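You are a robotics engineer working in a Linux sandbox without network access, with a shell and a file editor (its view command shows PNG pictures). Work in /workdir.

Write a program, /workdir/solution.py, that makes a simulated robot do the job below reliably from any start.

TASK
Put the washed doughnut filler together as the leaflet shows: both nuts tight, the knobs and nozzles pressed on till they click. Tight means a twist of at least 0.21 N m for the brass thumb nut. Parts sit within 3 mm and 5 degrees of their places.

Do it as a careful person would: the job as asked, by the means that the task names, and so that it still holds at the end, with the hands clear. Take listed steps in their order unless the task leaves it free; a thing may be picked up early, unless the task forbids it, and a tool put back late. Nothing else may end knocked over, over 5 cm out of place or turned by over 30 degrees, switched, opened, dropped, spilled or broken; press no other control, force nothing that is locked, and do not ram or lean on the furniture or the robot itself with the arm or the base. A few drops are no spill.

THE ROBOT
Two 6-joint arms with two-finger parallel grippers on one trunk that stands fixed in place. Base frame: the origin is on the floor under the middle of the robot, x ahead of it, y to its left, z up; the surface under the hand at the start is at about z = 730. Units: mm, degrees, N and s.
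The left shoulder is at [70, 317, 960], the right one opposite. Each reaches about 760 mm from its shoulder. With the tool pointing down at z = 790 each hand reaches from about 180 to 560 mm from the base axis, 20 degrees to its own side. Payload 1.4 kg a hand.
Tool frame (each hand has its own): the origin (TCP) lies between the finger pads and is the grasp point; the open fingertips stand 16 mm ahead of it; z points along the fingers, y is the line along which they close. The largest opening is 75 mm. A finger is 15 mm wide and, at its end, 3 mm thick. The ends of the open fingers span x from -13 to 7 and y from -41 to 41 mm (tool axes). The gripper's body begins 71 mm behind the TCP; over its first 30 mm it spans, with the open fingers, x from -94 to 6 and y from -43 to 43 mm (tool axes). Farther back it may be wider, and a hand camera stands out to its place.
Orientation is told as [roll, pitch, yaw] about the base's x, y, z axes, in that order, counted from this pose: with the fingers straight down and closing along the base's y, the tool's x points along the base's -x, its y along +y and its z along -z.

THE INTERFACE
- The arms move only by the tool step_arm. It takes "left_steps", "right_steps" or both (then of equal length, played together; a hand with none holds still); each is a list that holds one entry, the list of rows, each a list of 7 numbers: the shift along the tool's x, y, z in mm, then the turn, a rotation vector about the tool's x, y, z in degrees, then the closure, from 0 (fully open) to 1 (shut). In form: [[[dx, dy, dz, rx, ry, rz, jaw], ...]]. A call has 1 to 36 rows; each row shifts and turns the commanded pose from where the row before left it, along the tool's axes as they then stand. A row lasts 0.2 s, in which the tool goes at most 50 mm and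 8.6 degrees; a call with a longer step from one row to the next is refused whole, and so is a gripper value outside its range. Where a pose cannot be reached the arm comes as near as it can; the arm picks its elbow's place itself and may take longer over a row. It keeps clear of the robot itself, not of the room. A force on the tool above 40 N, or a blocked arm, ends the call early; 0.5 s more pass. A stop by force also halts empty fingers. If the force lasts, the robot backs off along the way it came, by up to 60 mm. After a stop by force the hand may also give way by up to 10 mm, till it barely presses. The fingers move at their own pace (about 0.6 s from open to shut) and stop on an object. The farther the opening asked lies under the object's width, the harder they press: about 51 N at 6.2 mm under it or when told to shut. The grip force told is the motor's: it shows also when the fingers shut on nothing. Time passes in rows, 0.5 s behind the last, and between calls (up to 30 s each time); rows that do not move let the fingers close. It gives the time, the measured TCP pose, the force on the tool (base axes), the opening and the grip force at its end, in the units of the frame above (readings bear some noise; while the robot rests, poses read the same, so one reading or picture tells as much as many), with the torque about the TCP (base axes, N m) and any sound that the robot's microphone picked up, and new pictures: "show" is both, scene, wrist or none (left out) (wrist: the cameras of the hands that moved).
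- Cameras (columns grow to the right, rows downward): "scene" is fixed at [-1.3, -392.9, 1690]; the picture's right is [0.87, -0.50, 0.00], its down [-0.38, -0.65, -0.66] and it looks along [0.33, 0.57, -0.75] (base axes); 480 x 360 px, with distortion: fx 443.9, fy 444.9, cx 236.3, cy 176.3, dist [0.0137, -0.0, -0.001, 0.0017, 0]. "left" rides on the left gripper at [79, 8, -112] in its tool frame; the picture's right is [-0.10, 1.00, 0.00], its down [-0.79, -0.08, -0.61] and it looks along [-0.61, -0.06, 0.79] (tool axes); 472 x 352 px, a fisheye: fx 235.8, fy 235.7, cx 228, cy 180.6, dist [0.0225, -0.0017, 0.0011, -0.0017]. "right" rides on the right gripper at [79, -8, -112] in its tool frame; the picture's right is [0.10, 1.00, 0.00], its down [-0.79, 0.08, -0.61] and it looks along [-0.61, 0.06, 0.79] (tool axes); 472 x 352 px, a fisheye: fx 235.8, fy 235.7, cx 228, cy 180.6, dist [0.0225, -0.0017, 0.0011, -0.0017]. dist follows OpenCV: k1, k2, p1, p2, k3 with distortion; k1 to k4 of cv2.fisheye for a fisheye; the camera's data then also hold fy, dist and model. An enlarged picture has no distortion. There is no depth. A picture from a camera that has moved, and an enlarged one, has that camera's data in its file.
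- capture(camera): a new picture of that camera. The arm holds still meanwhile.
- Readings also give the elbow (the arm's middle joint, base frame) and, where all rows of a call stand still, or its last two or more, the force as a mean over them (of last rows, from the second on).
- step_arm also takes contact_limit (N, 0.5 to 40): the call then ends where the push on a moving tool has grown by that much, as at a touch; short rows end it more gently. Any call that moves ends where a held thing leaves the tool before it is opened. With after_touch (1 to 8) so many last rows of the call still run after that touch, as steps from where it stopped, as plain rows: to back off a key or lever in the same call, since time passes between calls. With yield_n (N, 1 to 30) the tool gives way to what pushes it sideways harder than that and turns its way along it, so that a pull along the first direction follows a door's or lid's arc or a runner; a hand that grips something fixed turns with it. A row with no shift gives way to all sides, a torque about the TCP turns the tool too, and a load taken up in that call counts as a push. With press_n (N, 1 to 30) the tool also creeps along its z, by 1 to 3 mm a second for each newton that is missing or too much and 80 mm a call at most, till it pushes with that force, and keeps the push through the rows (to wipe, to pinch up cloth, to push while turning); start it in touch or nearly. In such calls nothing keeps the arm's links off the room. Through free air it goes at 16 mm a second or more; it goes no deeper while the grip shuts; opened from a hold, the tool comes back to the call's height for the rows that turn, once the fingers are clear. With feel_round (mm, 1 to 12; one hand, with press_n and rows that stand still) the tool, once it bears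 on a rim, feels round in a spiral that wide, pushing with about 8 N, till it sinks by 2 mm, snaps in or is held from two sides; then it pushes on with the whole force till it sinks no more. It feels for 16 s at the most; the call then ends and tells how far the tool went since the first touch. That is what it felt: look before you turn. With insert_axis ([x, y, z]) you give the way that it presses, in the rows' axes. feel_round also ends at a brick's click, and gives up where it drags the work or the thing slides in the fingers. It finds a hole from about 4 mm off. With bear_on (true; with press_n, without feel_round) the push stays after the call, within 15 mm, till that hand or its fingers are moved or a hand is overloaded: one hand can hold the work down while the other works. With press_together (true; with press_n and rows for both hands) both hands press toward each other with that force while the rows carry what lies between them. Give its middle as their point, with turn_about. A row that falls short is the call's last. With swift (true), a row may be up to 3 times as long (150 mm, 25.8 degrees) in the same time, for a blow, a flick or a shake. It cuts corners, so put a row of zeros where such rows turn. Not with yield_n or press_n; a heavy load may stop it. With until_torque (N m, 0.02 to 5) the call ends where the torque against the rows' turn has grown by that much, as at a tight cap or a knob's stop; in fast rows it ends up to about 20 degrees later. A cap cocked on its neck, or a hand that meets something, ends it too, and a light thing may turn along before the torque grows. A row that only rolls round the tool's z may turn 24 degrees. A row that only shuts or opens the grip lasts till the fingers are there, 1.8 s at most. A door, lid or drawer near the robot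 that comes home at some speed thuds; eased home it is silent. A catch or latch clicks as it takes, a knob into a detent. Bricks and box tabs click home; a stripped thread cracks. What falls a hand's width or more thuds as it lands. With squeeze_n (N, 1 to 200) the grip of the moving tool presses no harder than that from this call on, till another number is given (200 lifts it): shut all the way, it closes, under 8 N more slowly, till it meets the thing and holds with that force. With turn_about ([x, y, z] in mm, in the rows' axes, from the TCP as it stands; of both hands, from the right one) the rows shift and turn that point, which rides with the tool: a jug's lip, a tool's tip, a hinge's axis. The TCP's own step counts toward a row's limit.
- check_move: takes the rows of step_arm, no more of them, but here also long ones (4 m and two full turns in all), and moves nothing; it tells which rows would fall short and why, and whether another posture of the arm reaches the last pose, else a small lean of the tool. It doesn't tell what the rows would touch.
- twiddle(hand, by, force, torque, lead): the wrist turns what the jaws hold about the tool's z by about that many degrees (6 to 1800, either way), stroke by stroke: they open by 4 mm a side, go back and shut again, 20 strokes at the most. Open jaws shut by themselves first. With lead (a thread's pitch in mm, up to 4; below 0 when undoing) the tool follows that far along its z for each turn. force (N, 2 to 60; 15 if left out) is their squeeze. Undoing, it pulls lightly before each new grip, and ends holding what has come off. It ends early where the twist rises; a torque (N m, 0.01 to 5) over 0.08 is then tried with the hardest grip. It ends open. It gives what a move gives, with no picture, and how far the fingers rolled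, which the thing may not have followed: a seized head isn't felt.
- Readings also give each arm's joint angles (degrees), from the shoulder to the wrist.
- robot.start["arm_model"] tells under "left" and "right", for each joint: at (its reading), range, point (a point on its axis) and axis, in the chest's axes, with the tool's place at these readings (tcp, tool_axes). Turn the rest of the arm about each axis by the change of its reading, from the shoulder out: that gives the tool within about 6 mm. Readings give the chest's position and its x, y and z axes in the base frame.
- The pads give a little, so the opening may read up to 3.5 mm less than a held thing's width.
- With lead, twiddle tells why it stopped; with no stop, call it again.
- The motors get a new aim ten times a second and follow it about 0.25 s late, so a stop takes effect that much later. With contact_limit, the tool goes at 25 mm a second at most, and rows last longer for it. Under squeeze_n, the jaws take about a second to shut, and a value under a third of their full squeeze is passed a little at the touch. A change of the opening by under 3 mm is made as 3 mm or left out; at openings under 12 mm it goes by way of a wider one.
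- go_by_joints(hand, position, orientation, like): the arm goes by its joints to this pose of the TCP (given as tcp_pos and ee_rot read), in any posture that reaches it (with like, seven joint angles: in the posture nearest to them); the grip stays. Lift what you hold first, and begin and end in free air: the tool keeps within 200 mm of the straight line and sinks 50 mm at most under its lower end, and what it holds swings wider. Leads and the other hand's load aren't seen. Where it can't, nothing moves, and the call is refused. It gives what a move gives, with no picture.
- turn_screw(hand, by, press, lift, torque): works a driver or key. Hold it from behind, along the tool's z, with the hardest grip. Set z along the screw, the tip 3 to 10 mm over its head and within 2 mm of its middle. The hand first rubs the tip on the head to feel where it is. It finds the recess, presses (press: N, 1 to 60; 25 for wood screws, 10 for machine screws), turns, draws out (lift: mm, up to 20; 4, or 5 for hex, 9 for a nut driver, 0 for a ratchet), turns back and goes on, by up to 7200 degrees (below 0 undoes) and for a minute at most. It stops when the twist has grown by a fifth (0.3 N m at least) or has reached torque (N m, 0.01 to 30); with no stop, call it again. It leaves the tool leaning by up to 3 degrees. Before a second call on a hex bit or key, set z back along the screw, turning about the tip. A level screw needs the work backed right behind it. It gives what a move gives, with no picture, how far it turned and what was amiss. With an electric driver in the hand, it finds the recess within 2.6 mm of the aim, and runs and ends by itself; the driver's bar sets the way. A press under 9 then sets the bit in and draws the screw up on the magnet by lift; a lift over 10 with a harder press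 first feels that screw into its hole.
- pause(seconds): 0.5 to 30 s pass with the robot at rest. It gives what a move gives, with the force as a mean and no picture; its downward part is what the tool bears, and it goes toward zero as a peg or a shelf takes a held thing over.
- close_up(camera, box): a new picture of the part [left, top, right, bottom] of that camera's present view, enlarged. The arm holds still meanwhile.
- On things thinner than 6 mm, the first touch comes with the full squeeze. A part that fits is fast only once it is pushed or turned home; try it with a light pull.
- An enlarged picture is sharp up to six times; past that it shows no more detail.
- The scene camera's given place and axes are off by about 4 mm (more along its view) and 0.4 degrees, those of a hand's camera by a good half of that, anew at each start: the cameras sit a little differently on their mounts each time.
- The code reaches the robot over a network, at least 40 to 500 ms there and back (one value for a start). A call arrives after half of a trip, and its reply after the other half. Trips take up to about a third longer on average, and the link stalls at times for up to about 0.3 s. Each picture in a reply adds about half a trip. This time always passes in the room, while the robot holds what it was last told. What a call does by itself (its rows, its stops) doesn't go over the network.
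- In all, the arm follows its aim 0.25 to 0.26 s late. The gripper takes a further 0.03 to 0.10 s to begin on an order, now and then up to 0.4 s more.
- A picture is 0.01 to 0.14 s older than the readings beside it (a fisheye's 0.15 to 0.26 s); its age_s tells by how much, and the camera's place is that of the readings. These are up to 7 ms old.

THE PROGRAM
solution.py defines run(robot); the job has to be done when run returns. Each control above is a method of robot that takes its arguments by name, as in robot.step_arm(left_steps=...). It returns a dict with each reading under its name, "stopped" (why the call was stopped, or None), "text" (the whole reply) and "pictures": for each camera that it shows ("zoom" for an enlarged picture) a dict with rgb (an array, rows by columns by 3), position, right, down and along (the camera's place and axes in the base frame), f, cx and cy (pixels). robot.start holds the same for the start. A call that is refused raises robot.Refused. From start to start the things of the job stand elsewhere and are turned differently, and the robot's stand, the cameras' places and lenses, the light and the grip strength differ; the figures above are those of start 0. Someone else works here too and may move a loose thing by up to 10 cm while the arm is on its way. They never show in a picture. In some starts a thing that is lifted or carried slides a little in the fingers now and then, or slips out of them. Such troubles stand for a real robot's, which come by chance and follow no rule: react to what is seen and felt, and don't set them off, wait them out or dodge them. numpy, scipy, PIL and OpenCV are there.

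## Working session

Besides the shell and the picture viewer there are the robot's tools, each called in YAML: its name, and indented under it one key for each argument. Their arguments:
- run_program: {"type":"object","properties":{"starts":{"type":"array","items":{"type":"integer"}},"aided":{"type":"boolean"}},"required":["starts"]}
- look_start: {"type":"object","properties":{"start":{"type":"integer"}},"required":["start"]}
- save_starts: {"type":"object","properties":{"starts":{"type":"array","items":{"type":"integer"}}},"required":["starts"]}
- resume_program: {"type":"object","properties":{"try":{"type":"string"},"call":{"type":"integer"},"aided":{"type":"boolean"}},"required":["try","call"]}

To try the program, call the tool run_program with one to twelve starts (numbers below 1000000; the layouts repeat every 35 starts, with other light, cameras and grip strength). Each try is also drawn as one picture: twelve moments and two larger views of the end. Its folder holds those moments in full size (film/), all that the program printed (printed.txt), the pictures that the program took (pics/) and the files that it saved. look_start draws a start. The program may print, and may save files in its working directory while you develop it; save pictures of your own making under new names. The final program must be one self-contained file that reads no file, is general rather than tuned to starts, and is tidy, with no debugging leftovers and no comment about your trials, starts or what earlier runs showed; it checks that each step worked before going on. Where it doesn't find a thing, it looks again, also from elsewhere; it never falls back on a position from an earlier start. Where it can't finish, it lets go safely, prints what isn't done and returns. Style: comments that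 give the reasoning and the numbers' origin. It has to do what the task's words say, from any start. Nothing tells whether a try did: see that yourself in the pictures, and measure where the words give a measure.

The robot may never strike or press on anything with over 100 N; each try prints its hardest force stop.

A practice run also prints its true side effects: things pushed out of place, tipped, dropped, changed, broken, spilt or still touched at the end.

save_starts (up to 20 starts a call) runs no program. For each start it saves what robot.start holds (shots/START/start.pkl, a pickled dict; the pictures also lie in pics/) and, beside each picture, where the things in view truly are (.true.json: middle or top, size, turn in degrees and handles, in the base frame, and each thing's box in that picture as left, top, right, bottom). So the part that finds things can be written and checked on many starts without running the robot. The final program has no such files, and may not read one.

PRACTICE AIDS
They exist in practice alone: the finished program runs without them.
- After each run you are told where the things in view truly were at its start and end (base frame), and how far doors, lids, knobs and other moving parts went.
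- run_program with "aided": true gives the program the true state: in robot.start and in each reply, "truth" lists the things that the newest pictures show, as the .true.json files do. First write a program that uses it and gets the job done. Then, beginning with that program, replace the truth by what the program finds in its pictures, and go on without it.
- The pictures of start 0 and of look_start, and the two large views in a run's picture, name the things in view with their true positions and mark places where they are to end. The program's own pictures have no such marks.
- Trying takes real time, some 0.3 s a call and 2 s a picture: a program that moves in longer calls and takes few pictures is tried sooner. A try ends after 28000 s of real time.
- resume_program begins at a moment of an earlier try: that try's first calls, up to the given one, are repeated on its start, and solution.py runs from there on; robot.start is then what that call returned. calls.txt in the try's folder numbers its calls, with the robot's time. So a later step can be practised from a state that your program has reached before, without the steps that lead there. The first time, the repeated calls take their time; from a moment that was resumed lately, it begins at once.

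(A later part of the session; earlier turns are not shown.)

```bash
cd /workdir && sed -n 1,420p solution.py
```

```text
"""Puts the doughnut filler together, in the order of its leaflet.

Three balls, three barrels, the clamp plate, two thumb nuts, three pistons, the bar, three knobs
and three nozzles. The arms' readings are off by more than the parts' play, so everything is told
from pictures: the outlines of known shapes are fitted to their edges, which also calibrates the
arm. Each part is looked at before it is taken, in the fingers, and in its place. A step that goes
wrong is done again another way, after a search for whatever has gone astray.
"""
import contextlib
import copy
import functools
import itertools

import cv2
import numpy as np
from scipy.spatial.transform import Rotation

# ---------------------------------------------------------------------------------------------
# Poses are 4 x 4 matrices, in mm; every helper also takes stacks of them.
# ---------------------------------------------------------------------------------------------
X, Y, Z = np.eye(3)


def norm(v):
    return np.linalg.norm(v, axis=-1)


def unit(v):
    v = np.asarray(v, float)
    return v / (norm(v)[..., None] + 1e-12)


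def shift(v):
    v = np.asarray(v, float)
    pose = np.tile(np.eye(4), v.shape[:-1] + (1, 1))
    pose[..., :3, 3] = v
    return pose


def turn(axis, degrees=1.0):
    """A turn about an axis through the origin; a rotation vector in degrees will do alone."""
    vector = np.asarray(axis, float) * np.asarray(degrees, float)[..., None]
    pose = shift(0 * vector)
    matrices = Rotation.from_rotvec(vector.reshape(-1, 3), degrees=True).as_matrix()
    pose[..., :3, :3] = matrices.reshape(vector.shape + (3,))
    return pose


def turn_of(pose):
    """The rotation vector of a pose, in degrees."""
    vectors = Rotation.from_matrix(pose[..., :3, :3].reshape(-1, 3, 3)).as_rotvec(degrees=True)
    return vectors.reshape(pose.shape[:-2] + (3,))


def place_of(pose):
    return pose[..., :3, 3]


def inverse(pose):
    return np.linalg.inv(pose)


def apply(pose, points):
    """Rows of points, carried by a pose (or by each of a stack)."""
    return points @ np.swapaxes(pose[..., :3, :3], -1, -2) + pose[..., None, :3, 3]


def nudge(pose, twist, about):
    """The pose after a shift twist[:3] and a turn twist[3:] about a point, in base axes."""
    return shift(about + twist[..., :3]) @ turn(twist[..., 3:]) @ shift(-about) @ pose


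def twist_between(start, end, about):
    """The twist that nudges `start` into `end`."""
    step = end @ inverse(start)
    return np.concatenate([apply(step, about[None])[..., 0, :] - about, turn_of(step)], -1)


def between(start, end, shares):
    """Poses on the straight way from one pose to another."""
    shares = np.asarray(shares, float)[..., None]
    about = place_of(start)
    return nudge(start, shares * twist_between(start, end, about), about)


def angle(a, b):
    return np.degrees(np.arccos(np.clip((unit(a) * unit(b)).sum(-1), -1, 1)))


def swing(a, b):
    """The least turn that takes direction a to direction b."""
    axis = np.cross(a, b)
    return turn(unit(axis + 1e-9 * np.cross(a, [0.6, 0.8, 0.1])), angle(a, b))


def lattice(*ranges):
    return np.array(list(itertools.product(*ranges)), float)


# ---------------------------------------------------------------------------------------------
# Shapes: what a thing fills (for clearance and sight lines) and which edges it shows.
# ---------------------------------------------------------------------------------------------
class Shape:
    """Boxes and cylinders, with samples (point, tangent) along the edges worth looking for."""

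    def __init__(self, step=5.0, side_step=None):
        self.step, self.side_step = step, side_step or step
        self.solids = []   # (frame, half sizes, is a cylinder along the frame's z)
        self.cones = []    # (frame, r0, z0, r1, z1): round faces, whose outline depends on the view
        self.edges = np.zeros((0, 9))    # point, tangent, and for a hole's rim the normal of its face
        self.radius = 0    # of a ball

    def line(self, a, b):
        a, b = np.array(a, float), np.array(b, float)
        count = max(2, int(norm(b - a) / self.step))
        shares = np.linspace(0.06, 0.94, count)[:, None]   # corners are rounded
        self.add_edges(np.eye(4), a + shares * (b - a), np.tile(unit(b - a), (count, 1)))

    def ring(self, centre, radius, frame=np.eye(4), count=None, face=0):
        """A circle round the frame's z; that of a hole lies in a face that looks up (1) or down (-1)."""
        around = circle(count or max(12, int(8 * radius / self.step)))
        self.add_edges(frame, np.array(centre) + radius * around, np.cross(Z, around), face)

    def add_edges(self, frame, points, tangents, face=0):
        rows = np.hstack([apply(frame, points), tangents @ frame[:3, :3].T, 0 * points + face * frame[:3, 2]])
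        self.edges = np.vstack([self.edges, rows])

    def box(self, xs, ys, zs, rims=(), corners=False, frame=np.eye(4)):
        """A box; `rims` are the heights at which its outline counts as an edge."""
        low, high = np.array([xs, ys, zs], float).T
        self.solids.append((frame @ shift((low + high) / 2), (high - low) / 2, False))
        for z in rims:
            for i in (0, 1):
                self.line((xs[0], ys[i], z), (xs[1], ys[i], z))
                self.line((xs[i], ys[0], z), (xs[i], ys[1], z))
        if corners:
            for x, y in itertools.product(xs, ys):
                self.line((x, y, zs[0]), (x, y, zs[1]))

    def lathe(self, sections, rings=(), frame=np.eye(4)):
        """A round thing along the frame's z: sections (r0, z0, r1, z1) and edge rings (r, z)."""
        for r0, z0, r1, z1 in sections:
            r = (r0 + r1) / 2
            self.solids.append((frame @ shift((z0 + z1) / 2 * Z), np.array([r, r, (z1 - z0) / 2]), True))
            self.cones.append((frame, r0, z0, r1, z1))
        for r, z in rings:
            self.ring(z * Z, r, frame)

    def outline(self, pose, eye):
        """Points and tangents of all edges, hidden or not, at a pose (or a stack) from the eye."""
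        eye = apply(inverse(pose), eye[None])
        spots, ways, faces = np.split(self.edges, 3, 1)
        # A hole that is seen from under 12 degrees is no more than a line, so it is sunk out of sight.
        points = [spots - 3 * faces * ((unit(eye - spots) * faces).sum(-1, keepdims=True) < 0.2)]
        tangents = [np.broadcast_to(ways, points[0].shape)]
        for frame, r0, z0, r1, z1 in self.cones:
            local = apply(inverse(frame), eye)
            # The sight line grazes a cone along the two generators at this angle from the eye.
            level = r0 + (r1 - r0) / (z1 - z0) * (local[..., 2] - z0)
            graze = np.arccos(np.clip(level / (norm(local[..., :2]) + 1e-6), -1, 1))
            shares = np.linspace(0.1, 0.9, max(2, int((z1 - z0) / self.side_step)))[:, None]
            for side in (-1, 1):
                a = np.arctan2(local[..., 1], local[..., 0]) + side * graze
                out = np.stack([np.cos(a), np.sin(a), 0 * a], -1)
                along = (r1 - r0) * out + (z1 - z0) * Z
                points.append(apply(frame, r0 * out + z0 * Z + shares * along))
                tangents.append(np.broadcast_to(unit(along) @ frame[:3, :3].T, points[-1].shape))
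        if self.radius:
            sight, share = unit(eye), self.radius / norm(eye)[..., None]
            across = unit(np.cross(sight, [0.01, 1, 0]))
            around = circle(24)
            out = around[:, :1] * across + around[:, 1:2] * np.cross(sight, across)
            points.append(self.radius * (share * sight + np.sqrt(np.abs(1 - share ** 2)) * out))
            tangents.append(np.cross(sight, out))
        return (apply(pose, np.concatenate(points, -2)),
                np.concatenate(tangents, -2) @ np.swapaxes(pose[..., :3, :3], -1, -2))

    @property
    def skin(self):
        """Points well inside the shape, at which a picture should have its colour."""
        spots = np.vstack([0.55 * np.eye(3), -0.55 * np.eye(3)])
        return np.concatenate([apply(frame, spots * half) for frame, half, _ in self.solids])

    def hull(self):
        """Points all over the surface, some 12 mm apart."""
        points = []
        for frame, half, is_round in self.solids:
            xs, ys, zs = (np.linspace(-h, h, 2 + int(h / 7)) for h in half)
            section = half[0] * circle(8) if is_round else lattice(xs, ys, [0])
            points += [apply(frame, section + z * Z) for z in zs]
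        return np.concatenate(points)

    def solids_at(self, pose):
        return [(pose @ frame, half, is_round) for frame, half, is_round in self.solids]


def circle(count):
    a = np.arange(count) * 2 * np.pi / count
    return np.stack([np.cos(a), np.sin(a), 0 * a], 1)


def gap(solids, points, reach=30.0):
    """Each point's distance from the nearest solid: below 0 inside, `reach` at the most."""
    flat = points.reshape(-1, 3)
    x, y, z = np.ascontiguousarray(flat.T, np.float32)
    spans = [(c.min() - reach, c.max() + reach) for c in (x, y, z)]
    result = np.full(len(flat), float(reach))
    for frame, half, is_round in solids:
        middle, size = place_of(frame), np.abs(frame[:3, :3]) @ half
        if any(m + s < low or m - s > high for m, s, (low, high) in zip(middle, size, spans)):
            continue
        low, high = np.float32(middle - size - reach), np.float32(middle + size + reach)
        near = np.flatnonzero((z < high[2]) & (z > low[2]) & (x < high[0]) & (x > low[0])
                              & (y < high[1]) & (y > low[1]))
        local = np.abs((flat[near] - middle) @ frame[:3, :3])
        over = local - half
        if is_round:
            over = np.stack([norm(local[:, :2]) - half[0], over[:, 2]], 1)
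        result[near] = np.minimum(result[near], norm(np.maximum(over, 0)) + np.minimum(over.max(1), 0))
    return result.reshape(points.shape[:-1])


def in_sight(solids, points, eye, skin=0.7):
    """Which points the eye sees. Solids lose a thin skin, so that their own edges show."""
    flat = points.reshape(-1, 3)
    seen = np.ones(len(flat), bool)
    rays = unit(flat - eye) if solids else None
    for frame, half, is_round in solids:
        to_middle = place_of(frame) - eye
        near = np.flatnonzero(seen & (rays @ to_middle > np.sqrt(max(0, to_middle @ to_middle - half @ half)))
                              if to_middle @ to_middle > half @ half else seen)
        if not len(near):
            continue
        start = -to_middle @ frame[:3, :3]
        way = (flat[near] - eye) @ frame[:3, :3] + 1e-9
        inner = np.maximum(half - skin, 0.1)
        a, b = (-inner - start) / way, (inner - start) / way
        enter, leave = np.minimum(a, b).max(1), np.maximum(a, b).min(1)
        if is_round:
            square = (way[:, :2] ** 2).sum(1)
            middle = -(way[:, :2] @ start[:2]) / square
            root = np.sqrt(np.maximum(middle ** 2 - (start[:2] @ start[:2] - inner[0] ** 2) / square, 0))
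            enter, leave = np.maximum(enter, middle - root), np.minimum(leave, middle + root)
        seen[near] = ~((enter < leave) & (enter < 1) & (leave > 0))
    return seen.reshape(points.shape[:-1])


# ---------------------------------------------------------------------------------------------
# The kit. Sizes are the parts' own, in mm, measured in pictures; where they lie is looked up.
# The body's and the trays' origins lie on the bench, x pointing away from the robot.
# ---------------------------------------------------------------------------------------------
BENCH = 730.0
ROW = (0.0, 55.0, -55.0)     # seats, spigots, holes and pockets all come at this pitch
STUDS = (102.0, -102.0)
CRADLES = ((-93.3, 74), (-93.3, 129), (41.7, 129))
# Colours, with the bench as a white of level 130: the shares of red, green and blue, how far
# these may stray, and the highest level. Steel mirrors what is round it, so its grey strays far.
GREY, BLACK = ((0.33, 0.33, 0.34), 0.13, 255), ((0.33, 0.33, 0.34), 0.06, 50)
RED, BRASS = ((0.68, 0.16, 0.16), 0.13, 255), ((0.53, 0.39, 0.08), 0.13, 255)


def body_shape():
    shape = Shape()
    shape.box((-32.8, 32.8), (-120.3, 120.3), (32, 75), [75], True)    # valve block
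    shape.line((-32.8, -120, 32), (-32.8, 120, 32))
    shape.box((-38.5, 121), (-130, 130), (0, 6.3), [6.3])              # foot
    shape.box((-26, 106), (-100, 100), (6, 32))                        # red plinth
    shape.box((30, 116), (-76, 76), (30, 110))                         # hopper
    shape.box((55, 119), (-82.7, 82.7), (100, 135.5), [135.5])
    for y in ROW:   # a barrel's seat, and the spigot in front of it
        shape.ring((0, y, 75), 19.2)
        shape.lathe([(11, 32.8, 11, 37), (5, 37, 5, 51)], [(11, 37), (3.7, 52.6)],
                    shift((0, y, 50.6)) @ turn(Y, -90))
    for y in STUDS:
        shape.lathe([(3.3, 75, 3.3, 136), (4, 136, 4, 151)], [(3.4, 152)], shift(y * Y))
    return shape


def deep_tray_shape():
    shape = Shape(7)
    shape.box((-85.2, 205.3), (-87.5, 87.5), (0, 20), [0.8, 20])
    for y in ROW:
        shape.ring((-60, y, 20), 6.9)
        shape.ring((75, y, 20), 20)
    return shape


def flat_tray_shape():
    shape = Shape(7)
    shape.box((-140, 140.5), (-86.2, 154.6), (0, 11.7), [0.8, 11.7])
    for x in (-30, 30):   # rails under the plate and the bar
        shape.box((x - 4, x + 4), (-85, 28), (11, 24))
    for x, y in CRADLES:   # a rib under each nozzle's tube
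        shape.box((x - 19, x - 11), (y - 9, y + 9), (11, 17))
    return shape


def leaflet_shape():
    """The leaflet on its stand, leaning back by 30 degrees: its outline and printed grid."""
    shape, lean = Shape(12), turn(Y, 30)
    shape.box((0, 20), (-214, 214), (0, 306), frame=lean)
    lines = [((-213, z), (213, z)) for z in (3, 100, 188, 276, 305)]
    lines += [((y, low), (y, 276)) for y, low in ((213, 3), (101.5, 12), (0, 100), (-101.5, 100), (-213, 3))]
    for ends in lines:
        shape.line(*apply(lean, np.array([(0, y, z) for y, z in ends])))
    return shape


def room_shape():
    """What stands round the body, which is bolted to the bench: bench, walls, the other kit."""
    shape = Shape(12)
    shape.box((-500, 500), (-1100, 560), (-300, 0))    # the hand is not to go under its level either
    shape.line((-225, -450, 0), (-225, 520, 0))
    shape.box((-800, 500), (525, 600), (-40, 800))
    shape.box((480, 530), (-1100, 560), (-40, 800))
    shape.box((-180, 400), (-1000, -465), (0, 25))
    shape.box((-150, 400), (-1000, -480), (0, 90))
    return shape


def stand_shape():
    """The robot's own stand, in the base frame: as large as check_move takes it to be."""
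    shape = Shape()
    shape.box((-150, 167), (-440, 440), (763, 860))
    shape.lathe([(35, 860, 35, 1700)])
    for y in (300, -300):
        shape.lathe([(50, 860, 50, 930), (70, 930, 70, 1030)], frame=shift((60, y, 0)))
    return shape


# The loose parts have their origin in their middle and their z upward as they are put on.
def ball_shape():
    shape = Shape()
    shape.radius = 9.5
    shape.lathe([(6.5, -6.5, 6.5, 6.5)])
    shape.cones = []
    return shape


def barrel_shape():
    """The wall mirrors the bench and hardly shows, so most samples go to the rim and the hole."""
    shape = Shape(5, 6)
    shape.lathe([(18, -30, 18, 30)])
    for r, z, count, face in (17.9, 29.4, 24, 0), (14.3, 29.6, 40, 1), (17.9, -29.4, 24, 0), (6.9, -30, 20, -1):
        shape.ring(z * Z, r, count=count, face=face)
    return shape


def nut_shape():
    shape = Shape(3)
    shape.lathe([(14.4, -3, 14.4, 8), (8, -8, 8, -3)], [(14.4, 8), (14.4, -3), (7.5, -8)])
    for side in 1, -1:
        shape.ring(8 * side * Z, 4.4, face=side)
    return shape


def piston_shape():
    shape = Shape(4)
    shape.lathe([(13.5, -59.5, 13.5, 36), (3.7, 36, 3.7, 58)], [(13.5, 36), (2.6, 59.5), (13.5, -58.5)])
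    return shape


def knob_shape():
    shape = Shape(3)
    shape.lathe([(10.8, -12.5, 10.8, 2), (11.8, 2, 11.8, 9), (12, 9, 8, 12.5)], [(10.8, -11.2), (11.8, 9)])
    shape.ring(-12.5 * Z, 4.2, face=-1)
    return shape


def nozzle_shape():
    shape = Shape(4)
    shape.lathe([(11, -35, 11, -13), (11, -13, 3.9, -5.2), (3.9, -5.2, 3.9, 27), (3.9, 27, 2.7, 35)],
                [(11, -34.7), (11, -19.2), (2.7, 35), (1.9, 35)])
    return shape


def tips_shape():
    shape = Shape()
    shape.lathe([(4, -3, 4, 3)])
    return shape


def slab_shape(width, length, holes):
    shape = Shape()
    shape.box((-width / 2, width / 2), (-length / 2, length / 2), (-6, 6), [-5.7, 5.7])
    for y, r in holes:
        shape.ring((0, y, 6), r, face=1)
    return shape


class Kind:
    """A sort of part: shape, colour, the poses that look the same, and the ways it can rest."""

    def __init__(self, name, shape, colour, size, weight, holds, is_round=True, lying=90):
        self.name, self.shape, self.colour, self.size = name, shape, colour, np.array(size, float)
        self.weight, self.is_round = weight, is_round     # in N
        self.holds = holds     # where along its length it may be gripped, its width there, and a cost
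        # How far it is lifted straight up: out of a holder, or just off the bench.
        self.lift = (10 if name in ("ball", "barrel", "nut") else 25) * Z
        self.spins = turn(Z, np.arange(0, 360, 15 if is_round else 180))
        # It rests upright, lying or, if it has no thin end, upside down.
        self.rests = [np.eye(4), turn(Y, lying), turn(X, 180)][:2 if size[2] > 2 * size[0] else 3]
        if shape.radius:    # a ball looks the same at any tilt
            tilts = turn(Y, [*range(-50, -30, 5), *range(-30, 31, 10), *range(35, 51, 5)])
            self.spins, self.rests = (self.spins[:, None] @ tilts).reshape(-1, 4, 4), self.rests[:1]

    def height(self, pose):
        """How far the part's middle is above its lowest point."""
        up = pose[2, :3]
        if not self.shape.cones:
            return self.shape.radius or np.abs(up) @ self.size / 2
        return (np.reshape([cone[1:] for cone in self.shape.cones], (-1, 2)) @ [norm(up[:2]), -up[2]]).max()


BODY, LEAFLET, ROOM, STAND = body_shape(), leaflet_shape(), room_shape(), stand_shape()
DEEP_TRAY, FLAT_TRAY = deep_tray_shape(), flat_tray_shape()
BALL = Kind("ball", ball_shape(), RED, (19, 19, 19), 0, [(0, 19, 0)])
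BARREL = Kind("barrel", barrel_shape(), GREY, (36, 36, 60), 1.8, [(16, 36, 0), (0, 36, 0.3), (-16, 36, 3)])
NUT = Kind("nut", nut_shape(), BRASS, (28, 28, 16), 0.6, [(2.5, 28, 0), (5, 28, 3), (0, 28, 3)])
```

run_program:
  starts: [385,386,387,388,389,390,391,392,393,394,395,396]

```text
start 385: the program ran to its end; ended at 1498 s after 909 calls; force stops 0; side effects: none; picture: runs/056_start385/film.png
truly, at the start (base frame, mm): red valve ball middle [333.0, 684.0, 739.0], turned 103.0 degrees; steel barrel middle [405.0, 674.0, 760.0], turned 5.0 degrees; white piston middle [451.0, 578.0, 796.0], turned -92.0 degrees; red valve ball middle [489.0, 669.0, 739.0], turned -153.0 degrees; steel barrel middle [541.0, 325.0, 760.0], turned 101.0 degrees; white piston middle [449.0, 523.0, 796.0], turned -92.0 degrees; red valve ball middle [497.0, 623.0, 739.0], turned -59.0 degrees; steel barrel middle [283.0, 666.0, 760.0], turned 23.0 degrees; white piston middle [448.0, 468.0, 796.0], turned -92.0 degrees; grey clamp plate middle [405.0, -45.0, 760.0], turned 0.0 degrees; red press bar middle [405.0, -113.0, 760.0], turned 0.0 degrees; black knob middle [286.0, 583.0, 763.0], turned -92.0 degrees; white nozzle middle [312.0, 29.0, 750.0], turned -90.0 degrees; black knob middle [284.0, 528.0, 762.0], turned -92.0 degrees; white nozzle middle [312.0, 84.0, 750.0], turned -90.0 degrees; black knob middle [283.0, 473.0, 762.0], turned -92.0 degrees
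truly, at the end (base frame, mm): steel barrel middle [375.0, 329.0, 827.0], turned -146.0 degrees; white piston middle [374.0, 220.0, 861.0], turned -90.0 degrees; steel barrel middle [374.0, 220.0, 827.0], turned 146.0 degrees; white piston middle [375.0, 329.0, 860.0], turned -90.0 degrees; steel barrel middle [375.0, 274.0, 827.0], turned 23.0 degrees; white piston middle [374.0, 274.0, 860.0], turned 75.0 degrees; grey clamp plate middle [374.0, 275.0, 859.0], turned -90.0 degrees; red press bar middle [375.0, 275.0, 902.0], turned -90.0 degrees; black knob middle [374.0, 274.0, 921.0], turned -105.0 degrees; white nozzle middle [303.0, 330.0, 780.0], turned -90.0 degrees; black knob middle [375.0, 329.0, 921.0], turned -75.0 degrees; white nozzle middle [303.0, 220.0, 780.0], turned -90.0 degrees; black knob middle [374.0, 220.0, 921.0], turned -15.0 degrees; white nozzle middle [303.0, 275.0, 780.0], turned -89.0 degrees; brass thumb nut middle [375.0, 377.0, 873.0], turned 72.0 degrees; brass thumb nut middle [375.0, 173.0, 873.0], turned 33.0 degrees
The filler is put together.

start 386: the program ran to its end; ended at 1844 s after 946 calls; force stops 0; side effects: none; picture: runs/056_start386/film.png
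truly, at the start (base frame, mm): red valve ball middle [467.0, 643.0, 739.0], turned 25.0 degrees; steel barrel middle [617.0, 417.0, 760.0], turned -18.0 degrees; white piston middle [481.0, 581.0, 796.0], turned -89.0 degrees; red valve ball middle [310.0, 324.0, 739.0], turned -107.0 degrees; steel barrel middle [308.0, 380.0, 747.0], turned -179.0 degrees; white piston middle [482.0, 526.0, 796.0], turned -89.0 degrees; red valve ball middle [586.0, 562.0, 739.0], turned -28.0 degrees; steel barrel middle [553.0, 672.0, 760.0], turned 25.0 degrees; white piston middle [483.0, 471.0, 796.0], turned -89.0 degrees; grey clamp plate middle [388.0, -16.0, 760.0], turned -2.0 degrees; red press bar middle [385.0, -83.0, 760.0], turned -2.0 degrees; black knob middle [316.0, 579.0, 762.0], turned -89.0 degrees; white nozzle middle [298.0, 62.0, 750.0], turned -92.0 degrees; black knob middle [317.0, 524.0, 762.0], turned -89.0 degrees; white nozzle middle [300.0, 117.0, 750.0], turned -92.0 degrees; black knob middle [318.0, 469.0, 762.0], turned -89.0 degrees
truly, at the end (base frame, mm): steel barrel middle [424.0, 275.0, 827.0], turned -46.0 degrees; white piston middle [426.0, 220.0, 861.0], turned -137.0 degrees; steel barrel middle [426.0, 220.0, 827.0], turned -45.0 degrees; white piston middle [425.0, 330.0, 860.0], turned -75.0 degrees; steel barrel middle [425.0, 330.0, 827.0], turned 10.0 degrees; white piston middle [424.0, 275.0, 860.0], turned -31.0 degrees; grey clamp plate middle [425.0, 275.0, 859.0], turned 90.0 degrees; red press bar middle [425.0, 275.0, 902.0], turned -90.0 degrees; black knob middle [425.0, 330.0, 921.0], turned -45.0 degrees; white nozzle middle [353.0, 275.0, 781.0], turned -89.0 degrees; black knob middle [426.0, 220.0, 921.0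], turned -45.0 degrees; white nozzle middle [353.0, 330.0, 780.0], turned -90.0 degrees; black knob middle [424.0, 275.0, 921.0], turned -30.0 degrees; white nozzle middle [353.0, 220.0, 780.0], turned -90.0 degrees; brass thumb nut middle [425.0, 173.0, 873.0], turned 132.0 degrees; brass thumb nut middle [425.0, 377.0, 873.0], turned 177.0 degrees
The filler is put together.

start 387: the program ran to its end; ended at 1737 s after 1012 calls; force stops 1, the hardest at 40 N; side effects: none; picture: runs/056_start387/film.png
truly, at the start (base frame, mm): steel barrel middle [303.0, 421.0, 760.0], turned 76.0 degrees; white piston middle [497.0, 576.0, 796.0], turned -91.0 degrees; red valve ball middle [415.0, 649.0, 739.0], turned 39.0 degrees; steel barrel middle [604.0, 551.0, 760.0], turned -34.0 degrees; white piston middle [496.0, 521.0, 796.0], turned -91.0 degrees; steel barrel middle [291.0, 282.0, 760.0], turned -83.0 degrees; white piston middle [495.0, 466.0, 796.0], turned -91.0 degrees; grey clamp plate middle [397.0, -56.0, 760.0], turned -11.0 degrees; red press bar middle [384.0, -123.0, 760.0], turned -11.0 degrees; black knob middle [332.0, 580.0, 763.0], turned -91.0 degrees; white nozzle middle [320.0, 34.0, 750.0], turned -101.0 degrees; black knob middle [331.0, 525.0, 762.0], turned -91.0 degrees; white nozzle middle [330.0, 88.0, 750.0], turned -101.0 degrees; black knob middle [330.0, 470.0, 762.0], turned -91.0 degrees; white nozzle middle [463.0, 62.0, 750.0], turned -101.0 degrees; brass thumb nut middle [327.0, 155.0, 738.0], turned 93.0 degrees
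truly, at the end (base frame, mm): steel barrel middle [424.0, 330.0, 827.0], turned 76.0 degrees; white piston middle [424.0, 220.0, 861.0], turned -90.0 degrees; steel barrel middle [424.0, 220.0, 827.0], turned -79.0 degrees; white piston middle [424.0, 330.0, 860.0], turned 1.0 degrees; steel barrel middle [424.0, 275.0, 827.0], turned -7.0 degrees; white piston middle [424.0, 275.0, 860.0], turned 16.0 degrees; grey clamp plate middle [425.0, 276.0, 859.0], turned 90.0 degrees; red press bar middle [424.0, 276.0, 902.0], turned -90.0 degrees; black knob middle [424.0, 330.0, 921.0], turned -15.0 degrees; white nozzle middle [353.0, 330.0, 780.0], turned -90.0 degrees; black knob middle [424.0, 275.0, 921.0], turned -75.0 degrees; white nozzle middle [353.0, 220.0, 780.0], turned -90.0 degrees; black knob middle [424.0, 220.0, 921.0], turned 165.0 degrees; white nozzle middle [353.0, 275.0, 780.0], turned -90.0 degrees; brass thumb nut middle [425.0, 377.0, 873.0], turned 28.0 degrees; brass thumb nut middle [425.0, 173.0, 873.0], turned 169.0 degrees
Trying again because stopped in row 6 (left hand): the force on the tool passed its limit at 40 N (the readings are from after the stop); the commanded pose is now the measured one.
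Trying again because the ball lies otherwise than it seemed.
Trying again because a pose is out of reach.
Trying again because the ball lies otherwise than it seemed.
Trying again because the ball lies otherwise than it seemed.
The filler is put together.

start 388: the program ran to its end; ended at 1752 s after 1003 calls; force stops 0; side effects: none; picture: runs/056_start388/film.png
truly, at the start (base frame, mm): red valve ball middle [385.0, 658.0, 739.0], turned -14.0 degrees; steel barrel middle [282.0, 601.0, 760.0], turned 58.0 degrees; white piston middle [578.0, 582.0, 796.0], turned -87.0 degrees; steel barrel middle [413.0, 385.0, 760.0], turned -10.0 degrees; white piston middle [581.0, 528.0, 796.0], turned -87.0 degrees; red valve ball middle [289.0, 347.0, 739.0], turned 117.0 degrees; steel barrel middle [544.0, 683.0, 760.0], turned -29.0 degrees; white piston middle [584.0, 473.0, 796.0], turned -87.0 degrees; grey clamp plate middle [422.0, -72.0, 760.0], turned -5.0 degrees; red press bar middle [416.0, -140.0, 760.0], turned -5.0 degrees; black knob middle [413.0, 573.0, 763.0], turned -87.0 degrees; white nozzle middle [334.0, 9.0, 750.0], turned -95.0 degrees; black knob middle [416.0, 518.0, 762.0], turned -87.0 degrees; white nozzle middle [339.0, 64.0, 750.0], turned -95.0 degrees; black knob middle [419.0, 463.0, 762.0], turned -87.0 degrees; white nozzle middle [473.0, 53.0, 750.0], turned -95.0 degrees
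truly, at the end (base frame, mm): steel barrel middle [474.0, 274.0, 827.0], turned 73.0 degrees; white piston middle [474.0, 275.0, 860.0], turned -116.0 degrees; steel barrel middle [474.0, 330.0, 827.0], turned -41.0 degrees; white piston middle [474.0, 330.0, 860.0], turned -32.0 degrees; steel barrel middle [475.0, 220.0, 827.0], turned -45.0 degrees; white piston middle [475.0, 220.0, 861.0], turned -136.0 degrees; grey clamp plate middle [474.0, 275.0, 859.0], turned -90.0 degrees; red press bar middle [474.0, 275.0, 902.0], turned -89.0 degrees; black knob middle [474.0, 275.0, 921.0], turned -30.0 degrees; white nozzle middle [403.0, 220.0, 780.0], turned -90.0 degrees; black knob middle [474.0, 330.0, 921.0], turned -30.0 degrees; white nozzle middle [403.0, 330.0, 780.0], turned -90.0 degrees; black knob middle [475.0, 220.0, 921.0], turned -90.0 degrees; white nozzle middle [403.0, 275.0, 780.0], turned -90.0 degrees; brass thumb nut middle [475.0, 377.0, 873.0], turned -124.0 degrees; brass thumb nut middle [475.0, 173.0, 873.0], turned 26.0 degrees
The filler is put together.

start 389: the program ran to its end; ended at 1580 s after 921 calls; force stops 0; side effects: none; picture: runs/056_start389/film.png
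truly, at the start (base frame, mm): red valve ball middle [497.0, 622.0, 739.0], turned 110.0 degrees; steel barrel middle [540.0, 481.0, 760.0], turned 145.0 degrees; white piston middle [482.0, 545.0, 796.0], turned -92.0 degrees; red valve ball middle [304.0, 204.0, 739.0], turned 5.0 degrees; steel barrel middle [557.0, 354.0, 760.0], turned 45.0 degrees; white piston middle [481.0, 490.0, 796.0], turned -92.0 degrees; red valve ball middle [324.0, 617.0, 739.0], turned 177.0 degrees; steel barrel middle [232.0, 350.0, 760.0], turned 117.0 degrees; white piston middle [479.0, 435.0, 796.0], turned -92.0 degrees; grey clamp plate middle [372.0, -106.0, 760.0], turned 8.0 degrees; red press bar middle [382.0, -173.0, 760.0], turned 8.0 degrees; black knob middle [317.0, 550.0, 763.0], turned -92.0 degrees; white nozzle middle [269.0, -46.0, 750.0], turned -82.0 degrees; black knob middle [316.0, 495.0, 762.0], turned -92.0 degrees; white nozzle middle [261.0, 8.0, 750.0], turned -82.0 degrees; black knob middle [314.0, 440.0, 762.0], turned -92.0 degrees
truly, at the end (base frame, mm): steel barrel middle [374.0, 280.0, 827.0], turned 130.0 degrees; white piston middle [374.0, 170.0, 860.0], turned -135.0 degrees; steel barrel middle [374.0, 170.0, 827.0], turned 105.0 degrees; white piston middle [374.0, 280.0, 860.0], turned -74.0 degrees; steel barrel middle [374.0, 224.0, 827.0], turned -167.0 degrees; white piston middle [374.0, 224.0, 860.0], turned 167.0 degrees; grey clamp plate middle [374.0, 225.0, 859.0], turned -90.0 degrees; red press bar middle [374.0, 225.0, 902.0], turned -90.0 degrees; black knob middle [374.0, 224.0, 921.0], turned -90.0 degrees; white nozzle middle [303.0, 280.0, 780.0], turned -90.0 degrees; black knob middle [374.0, 170.0, 921.0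], turned -136.0 degrees; white nozzle middle [303.0, 170.0, 781.0], turned -90.0 degrees; black knob middle [374.0, 280.0, 921.0], turned -179.0 degrees; white nozzle middle [303.0, 225.0, 780.0], turned -90.0 degrees; brass thumb nut middle [375.0, 123.0, 873.0], turned -170.0 degrees; brass thumb nut middle [375.0, 327.0, 873.0], turned 155.0 degrees
Trying again because the barrel is not where it was.
The filler is put together.

start 390: the program ran to its end; ended at 1512 s after 959 calls; force stops 0; side effects: none; picture: runs/056_start390/film.png
truly, at the start (base frame, mm): red valve ball middle [272.0, 668.0, 739.0], turned -127.0 degrees; steel barrel middle [541.0, 656.0, 760.0], turned 116.0 degrees; white piston middle [520.0, 585.0, 796.0], turned -90.0 degrees; red valve ball middle [252.0, 505.0, 739.0], turned -47.0 degrees; steel barrel middle [383.0, 429.0, 761.0], turned 65.0 degrees; white piston middle [520.0, 530.0, 796.0], turned -90.0 degrees; red valve ball middle [306.0, 320.0, 739.0], turned 94.0 degrees; steel barrel middle [431.0, 663.0, 760.0], turned -139.0 degrees; white piston middle [520.0, 475.0, 796.0], turned -90.0 degrees; grey clamp plate middle [396.0, -67.0, 760.0], turned -5.0 degrees; red press bar middle [390.0, -134.0, 760.0], turned -5.0 degrees; black knob middle [355.0, 585.0, 763.0], turned -90.0 degrees; white nozzle middle [309.0, 15.0, 750.0], turned -95.0 degrees; black knob middle [355.0, 530.0, 762.0], turned -90.0 degrees; white nozzle middle [314.0, 70.0, 750.0], turned -95.0 degrees; black knob middle [355.0, 475.0, 762.0], turned -90.0 degrees
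truly, at the end (base frame, mm): steel barrel middle [424.0, 220.0, 827.0], turned 57.0 degrees; white piston middle [425.0, 220.0, 861.0], turned -30.0 degrees; steel barrel middle [425.0, 330.0, 827.0], turned -22.0 degrees; white piston middle [425.0, 330.0, 860.0], turned -59.0 degrees; steel barrel middle [424.0, 275.0, 827.0], turned -79.0 degrees; white piston middle [424.0, 275.0, 860.0], turned -15.0 degrees; grey clamp plate middle [424.0, 275.0, 859.0], turned 90.0 degrees; red press bar middle [424.0, 275.0, 902.0], turned -90.0 degrees; black knob middle [425.0, 220.0, 921.0], turned 72.0 degrees; white nozzle middle [353.0, 330.0, 780.0], turned -90.0 degrees; black knob middle [425.0, 330.0, 921.0], turned 0.0 degrees; white nozzle middle [353.0, 220.0, 780.0], turned -90.0 degrees; black knob middle [424.0, 275.0, 921.0], turned -60.0 degrees; white nozzle middle [353.0, 275.0, 780.0], turned -90.0 degrees; brass thumb nut middle [425.0, 173.0, 873.0], turned -155.0 degrees; brass thumb nut middle [425.0, 377.0, 873.0], turned -98.0 degrees
Trying again because the knob is not where it was.
The filler is put together.

start 391: the program ran to its end; ended at 1914 s after 926 calls; force stops 0; side effects: none; picture: runs/056_start391/film.png
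truly, at the start (base frame, mm): red valve ball middle [307.0, 415.0, 739.0], turned -102.0 degrees; steel barrel middle [260.0, 313.0, 760.0], turned 135.0 degrees; white piston middle [520.0, 585.0, 796.0], turned -90.0 degrees; red valve ball middle [374.0, 347.0, 739.0], turned -147.0 degrees; steel barrel middle [334.0, 253.0, 760.0], turned 120.0 degrees; white piston middle [520.0, 530.0, 796.0], turned -90.0 degrees; red valve ball middle [247.0, 464.0, 739.0], turned -54.0 degrees; steel barrel middle [591.0, 494.0, 760.0], turned -51.0 degrees; white piston middle [520.0, 475.0, 796.0], turned -90.0 degrees; grey clamp plate middle [482.0, -37.0, 760.0], turned 12.0 degrees; red press bar middle [496.0, -103.0, 760.0], turned 12.0 degrees; black knob middle [355.0, 585.0, 763.0], turned -90.0 degrees; white nozzle middle [375.0, 16.0, 750.0], turned -78.0 degrees; black knob middle [355.0, 530.0, 762.0], turned -90.0 degrees; white nozzle middle [364.0, 70.0, 750.0], turned -78.0 degrees; black knob middle [355.0, 475.0, 762.0], turned -90.0 degrees
truly, at the end (base frame, mm): steel barrel middle [425.0, 330.0, 827.0], turned -151.0 degrees; white piston middle [424.0, 220.0, 861.0], turned -165.0 degrees; steel barrel middle [424.0, 275.0, 827.0], turned -165.0 degrees; white piston middle [424.0, 330.0, 860.0], turned -15.0 degrees; steel barrel middle [424.0, 220.0, 827.0], turned -50.0 degrees; white piston middle [424.0, 275.0, 860.0], turned -150.0 degrees; grey clamp plate middle [424.0, 275.0, 859.0], turned -90.0 degrees; red press bar middle [424.0, 276.0, 902.0], turned -90.0 degrees; black knob middle [424.0, 220.0, 921.0], turned -75.0 degrees; white nozzle middle [353.0, 275.0, 780.0], turned -90.0 degrees; black knob middle [424.0, 330.0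, 921.0], turned -30.0 degrees; white nozzle middle [353.0, 220.0, 780.0], turned -90.0 degrees; black knob middle [424.0, 275.0, 921.0], turned -105.0 degrees; white nozzle middle [353.0, 330.0, 780.0], turned -90.0 degrees; brass thumb nut middle [425.0, 377.0, 873.0], turned 171.0 degrees; brass thumb nut middle [425.0, 173.0, 873.0], turned 23.0 degrees
Trying again because the barrel is not where it was.
The filler is put together.

start 392: the program ran to its end; ended at 1860 s after 1013 calls; force stops 6, the hardest at 54 N; side effects: none; picture: runs/056_start392/film.png
truly, at the start (base frame, mm): red valve ball middle [360.0, 233.0, 739.0], turned -17.0 degrees; steel barrel middle [347.0, 302.0, 760.0], turned 48.0 degrees; white piston middle [563.0, 505.0, 796.0], turned -104.0 degrees; red valve ball middle [320.0, 211.0, 739.0], turned -47.0 degrees; steel barrel middle [665.0, 452.0, 748.0], turned -105.0 degrees; white piston middle [550.0, 452.0, 796.0], turned -104.0 degrees; red valve ball middle [249.0, 396.0, 739.0], turned 85.0 degrees; steel barrel middle [610.0, 168.0, 760.0], turned 7.0 degrees; white piston middle [537.0, 398.0, 796.0], turned -104.0 degrees; grey clamp plate middle [419.0, -81.0, 760.0], turned -1.0 degrees; red press bar middle [417.0, -149.0, 760.0], turned -1.0 degrees; black knob middle [403.0, 545.0, 763.0], turned -104.0 degrees; white nozzle middle [326.0, -6.0, 750.0], turned -91.0 degrees; black knob middle [390.0, 492.0, 762.0], turned -104.0 degrees; white nozzle middle [327.0, 49.0, 750.0], turned -91.0 degrees; black knob middle [377.0, 439.0, 762.0], turned -104.0 degrees
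truly, at the end (base frame, mm): steel barrel middle [425.0, 224.0, 827.0], turned -39.0 degrees; white piston middle [425.0, 170.0, 861.0], turned -74.0 degrees; steel barrel middle [424.0, 280.0, 827.0], turned -106.0 degrees; white piston middle [424.0, 280.0, 860.0], turned -60.0 degrees; steel barrel middle [425.0, 170.0, 827.0], turned -41.0 degrees; white piston middle [424.0, 225.0, 860.0], turned -165.0 degrees; grey clamp plate middle [424.0, 225.0, 859.0], turned -90.0 degrees; red press bar middle [424.0, 224.0, 902.0], turned -89.0 degrees; black knob middle [424.0, 225.0, 921.0], turned -75.0 degrees; white nozzle middle [353.0, 170.0, 780.0], turned -90.0 degrees; black knob middle [424.0, 280.0, 921.0], turned -45.0 degrees; white nozzle middle [353.0, 280.0, 780.0], turned -90.0 degrees; black knob middle [425.0, 170.0, 921.0], turned -60.0 degrees; white nozzle middle [353.0, 225.0, 780.0], turned -90.0 degrees; brass thumb nut middle [425.0, 327.0, 873.0], turned -131.0 degrees; brass thumb nut middle [425.0, 123.0, 873.0], turned 54.0 degrees
Trying again because the ball is not where it was.
Trying again because the ball is not where it was.
Trying again because the arm did not get where it was sent.
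Trying again because stopped in row 5 (left hand): the force on the tool passed its limit at 42 N (the readings are from after the stop); the commanded pose is now the measured one.
Trying again because stopped in row 5 (left hand): the force on the tool passed its limit at 43 N (the readings are from after the stop); the commanded pose is now the measured one.
Trying again because a move was refused: it found no way there; nothing moved.
Trying again because stopped in row 8 (left hand): the force on the tool passed its limit at 54 N (the readings are from after the stop); the commanded pose is now the measured one.
Trying again because a move was refused: it found no way there; nothing moved.
Trying again because a move was refused: it found no way there; nothing moved.
Trying again because stopped in row 7 (left hand): the held thing left the tool; the commanded pose is now the measured one.
The filler is put together.

start 393: the program ran to its end; ended at 1552 s after 946 calls; force stops 0; side effects: none; picture: runs/056_start393/film.png
truly, at the start (base frame, mm): red valve ball middle [351.0, 617.0, 739.0], turned 5.0 degrees; steel barrel middle [176.0, 563.0, 760.0], turned 98.0 degrees; white piston middle [470.0, 535.0, 796.0], turned -90.0 degrees; red valve ball middle [219.0, 338.0, 739.0], turned 30.0 degrees; steel barrel middle [536.0, 360.0, 760.0], turned -101.0 degrees; white piston middle [470.0, 480.0, 796.0], turned -90.0 degrees; red valve ball middle [181.0, 515.0, 739.0], turned 127.0 degrees; steel barrel middle [287.0, 239.0, 760.0], turned 30.0 degrees; white piston middle [470.0, 425.0, 796.0], turned -90.0 degrees; grey clamp plate middle [341.0, -108.0, 760.0], turned -1.0 degrees; red press bar middle [340.0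, -176.0, 760.0], turned -1.0 degrees; black knob middle [305.0, 535.0, 763.0], turned -90.0 degrees; white nozzle middle [249.0, -33.0, 750.0], turned -91.0 degrees; black knob middle [305.0, 480.0, 762.0], turned -90.0 degrees; white nozzle middle [249.0, 22.0, 750.0], turned -91.0 degrees; black knob middle [305.0, 425.0, 762.0], turned -90.0 degrees
truly, at the end (base frame, mm): steel barrel middle [374.0, 225.0, 827.0], turned 98.0 degrees; white piston middle [374.0, 225.0, 860.0], turned 0.0 degrees; steel barrel middle [374.0, 170.0, 827.0], turned -146.0 degrees; white piston middle [374.0, 170.0, 861.0], turned 165.0 degrees; steel barrel middle [374.0, 280.0, 827.0], turned 31.0 degrees; white piston middle [375.0, 280.0, 860.0], turned 16.0 degrees; grey clamp plate middle [374.0, 225.0, 859.0], turned 90.0 degrees; red press bar middle [374.0, 225.0, 902.0], turned -90.0 degrees; black knob middle [374.0, 170.0, 921.0], turned -45.0 degrees; white nozzle middle [303.0, 170.0, 780.0], turned -89.0 degrees; black knob middle [374.0, 225.0, 921.0], turned -60.0 degrees; white nozzle middle [303.0, 280.0, 780.0], turned -89.0 degrees; black knob middle [375.0, 280.0, 921.0], turned 0.0 degrees; white nozzle middle [303.0, 225.0, 780.0], turned -89.0 degrees; brass thumb nut middle [375.0, 123.0, 873.0], turned -32.0 degrees; brass thumb nut middle [375.0, 327.0, 873.0], turned 146.0 degrees
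The filler is put together.

start 394: the program ran to its end; ended at 1483 s after 918 calls; force stops 0; side effects: none; picture: runs/056_start394/film.png
truly, at the start (base frame, mm): red valve ball middle [348.0, 436.0, 739.0], turned -8.0 degrees; steel barrel middle [336.0, 306.0, 760.0], turned 28.0 degrees; white piston middle [513.0, 598.0, 796.0], turned -86.0 degrees; red valve ball middle [488.0, 439.0, 739.0], turned 38.0 degrees; steel barrel middle [288.0, 371.0, 760.0], turned 170.0 degrees; white piston middle [516.0, 544.0, 796.0], turned -86.0 degrees; red valve ball middle [284.0, 280.0, 739.0], turned -53.0 degrees; steel barrel middle [612.0, 451.0, 760.0], turned -40.0 degrees; white piston middle [520.0, 489.0, 796.0], turned -86.0 degrees; grey clamp plate middle [465.0, -35.0, 760.0], turned -1.0 degrees; red press bar middle [464.0, -103.0, 760.0], turned -1.0 degrees; black knob middle [348.0, 588.0, 763.0], turned -86.0 degrees; white nozzle middle [373.0, 40.0, 750.0], turned -91.0 degrees; black knob middle [352.0, 533.0, 762.0], turned -86.0 degrees; white nozzle middle [374.0, 95.0, 750.0], turned -91.0 degrees; black knob middle [355.0, 478.0, 762.0], turned -86.0 degrees
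truly, at the end (base frame, mm): steel barrel middle [424.0, 275.0, 827.0], turned 103.0 degrees; white piston middle [424.0, 221.0, 861.0], turned -105.0 degrees; steel barrel middle [424.0, 330.0, 827.0], turned -116.0 degrees; white piston middle [424.0, 330.0, 860.0], turned -75.0 degrees; steel barrel middle [424.0, 220.0, 827.0], turned -42.0 degrees; white piston middle [424.0, 275.0, 860.0], turned -90.0 degrees; grey clamp plate middle [424.0, 275.0, 859.0], turned -90.0 degrees; red press bar middle [424.0, 276.0, 902.0], turned -91.0 degrees; black knob middle [424.0, 275.0, 921.0], turned -75.0 degrees; white nozzle middle [353.0, 275.0, 780.0], turned -90.0 degrees; black knob middle [424.0, 221.0, 921.0], turned -30.0 degrees; white nozzle middle [353.0, 220.0, 780.0], turned -90.0 degrees; black knob middle [424.0, 330.0, 921.0], turned 165.0 degrees; white nozzle middle [353.0, 330.0, 780.0], turned -90.0 degrees; brass thumb nut middle [425.0, 377.0, 873.0], turned -32.0 degrees; brass thumb nut middle [425.0, 173.0, 873.0], turned 24.0 degrees
Trying again because the fingers missed the ball.
Trying again because the ball is not where it was.
The filler is put together.

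start 395: the program ran to its end; ended at 1573 s after 885 calls; force stops 0; side effects: none; picture: runs/056_start395/film.png
truly, at the start (base frame, mm): red valve ball middle [358.0, 683.0, 739.0], turned -47.0 degrees; steel barrel middle [424.0, 411.0, 766.0], turned 70.0 degrees; white piston middle [425.0, 566.0, 796.0], turned -94.0 degrees; red valve ball middle [259.0, 257.0, 739.0], turned -178.0 degrees; steel barrel middle [483.0, 443.0, 760.0], turned -24.0 degrees; white piston middle [422.0, 511.0, 796.0], turned -94.0 degrees; red valve ball middle [557.0, 521.0, 739.0], turned 160.0 degrees; steel barrel middle [270.0, 168.0, 760.0], turned 123.0 degrees; white piston middle [418.0, 456.0, 796.0], turned -94.0 degrees; grey clamp plate middle [323.0, -38.0, 760.0], turned -5.0 degrees; red press bar middle [317.0, -106.0, 760.0], turned -5.0 degrees; black knob middle [261.0, 577.0, 763.0], turned -94.0 degrees; white nozzle middle [236.0, 44.0, 750.0], turned -95.0 degrees; black knob middle [257.0, 522.0, 762.0], turned -94.0 degrees; white nozzle middle [241.0, 99.0, 750.0], turned -95.0 degrees; black knob middle [253.0, 467.0, 762.0], turned -94.0 degrees
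truly, at the end (base frame, mm): steel barrel middle [375.0, 220.0, 827.0], turned -33.0 degrees; white piston middle [374.0, 220.0, 861.0], turned -120.0 degrees; steel barrel middle [374.0, 330.0, 827.0], turned -24.0 degrees; white piston middle [374.0, 330.0, 860.0], turned 14.0 degrees; steel barrel middle [374.0, 276.0, 827.0], turned -163.0 degrees; white piston middle [374.0, 275.0, 860.0], turned 165.0 degrees; grey clamp plate middle [375.0, 275.0, 859.0], turned 90.0 degrees; red press bar middle [373.0, 275.0, 902.0], turned 90.0 degrees; black knob middle [374.0, 220.0, 921.0], turned 135.0 degrees; white nozzle middle [303.0, 330.0, 779.0], turned -90.0 degrees; black knob middle [374.0, 330.0, 921.0], turned -15.0 degrees; white nozzle middle [303.0, 220.0, 780.0], turned -90.0 degrees; black knob middle [374.0, 276.0, 921.0], turned -16.0 degrees; white nozzle middle [303.0, 275.0, 780.0], turned -90.0 degrees; brass thumb nut middle [375.0, 173.0, 873.0], turned -11.0 degrees; brass thumb nut middle [375.0, 377.0, 873.0], turned -150.0 degrees
The filler is put together.

start 396: the program ran to its end; ended at 874 s after 409 calls; force stops 0; side effects: none; picture: runs/056_start396/film.png
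truly, at the start (base frame, mm): red valve ball middle [613.0, 484.0, 739.0], turned -72.0 degrees; steel barrel middle [266.0, 592.0, 760.0], turned 176.0 degrees; white piston middle [530.0, 528.0, 796.0], turned -93.0 degrees; red valve ball middle [229.0, 413.0, 739.0], turned -26.0 degrees; steel barrel middle [575.0, 234.0, 760.0], turned 31.0 degrees; white piston middle [527.0, 473.0, 796.0], turned -93.0 degrees; red valve ball middle [301.0, 110.0, 739.0], turned -33.0 degrees; steel barrel middle [286.0, 328.0, 760.0], turned -73.0 degrees; white piston middle [524.0, 418.0, 796.0], turned -93.0 degrees; grey clamp plate middle [375.0, -91.0, 760.0], turned 4.0 degrees; red press bar middle [380.0, -159.0, 760.0], turned 4.0 degrees; black knob middle [365.0, 535.0, 763.0], turned -93.0 degrees; white nozzle middle [276.0, -25.0, 750.0], turned -86.0 degrees; black knob middle [362.0, 481.0, 762.0], turned -93.0 degrees; white nozzle middle [272.0, 30.0, 750.0], turned -86.0 degrees; black knob middle [360.0, 426.0, 762.0], turned -93.0 degrees
truly, at the end (base frame, mm): steel barrel middle [424.0, 280.0, 827.0], turned 176.0 degrees; white piston middle [530.0, 528.0, 796.0], turned -93.0 degrees; steel barrel middle [426.0, 170.0, 827.0], turned 75.0 degrees; white piston middle [527.0, 473.0, 796.0], turned -93.0 degrees; steel barrel middle [425.0, 225.0, 827.0], turned 1.0 degrees; white piston middle [524.0, 418.0, 796.0], turned -93.0 degrees; grey clamp plate middle [295.0, 126.0, 751.0], turned -68.0 degrees; red press bar middle [380.0, -159.0, 760.0], turned 5.0 degrees; black knob middle [365.0, 535.0, 763.0], turned -93.0 degrees; white nozzle middle [276.0, -25.0, 750.0], turned -85.0 degrees; black knob middle [362.0, 481.0, 762.0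], turned -93.0 degrees; white nozzle middle [271.0, 29.0, 751.0], turned -92.0 degrees; black knob middle [360.0, 426.0, 762.0], turned -93.0 degrees; white nozzle middle [406.0, 40.0, 750.0], turned -85.0 degrees; brass thumb nut middle [602.0, 161.0, 738.0], turned 179.0 degrees; brass thumb nut middle [562.0, -35.0, 738.0], turned -77.0 degrees
Trying again because the plate slipped out of the fingers.
Trying again because no plate is to be seen.
Trying again because no plate is to be seen.
Trying again because the plate lies where it cannot be got at.
Trying again because the plate lies where it cannot be got at.
Trying again because the plate lies where it cannot be got at.
Trying again because the plate lies where it cannot be got at.
Stopped because the plate lies where it cannot be got at. Not done: put on a plate; put on a nut; put on a nut; run a nut down; run a nut down; tighten a nut; tighten a nut; tighten a nut; put on a piston; put on a piston; put on a piston; put on a bar; put on a knob; put on a knob; put on a knob; put on a nozzle; put on a nozzle; put on a nozzle
```

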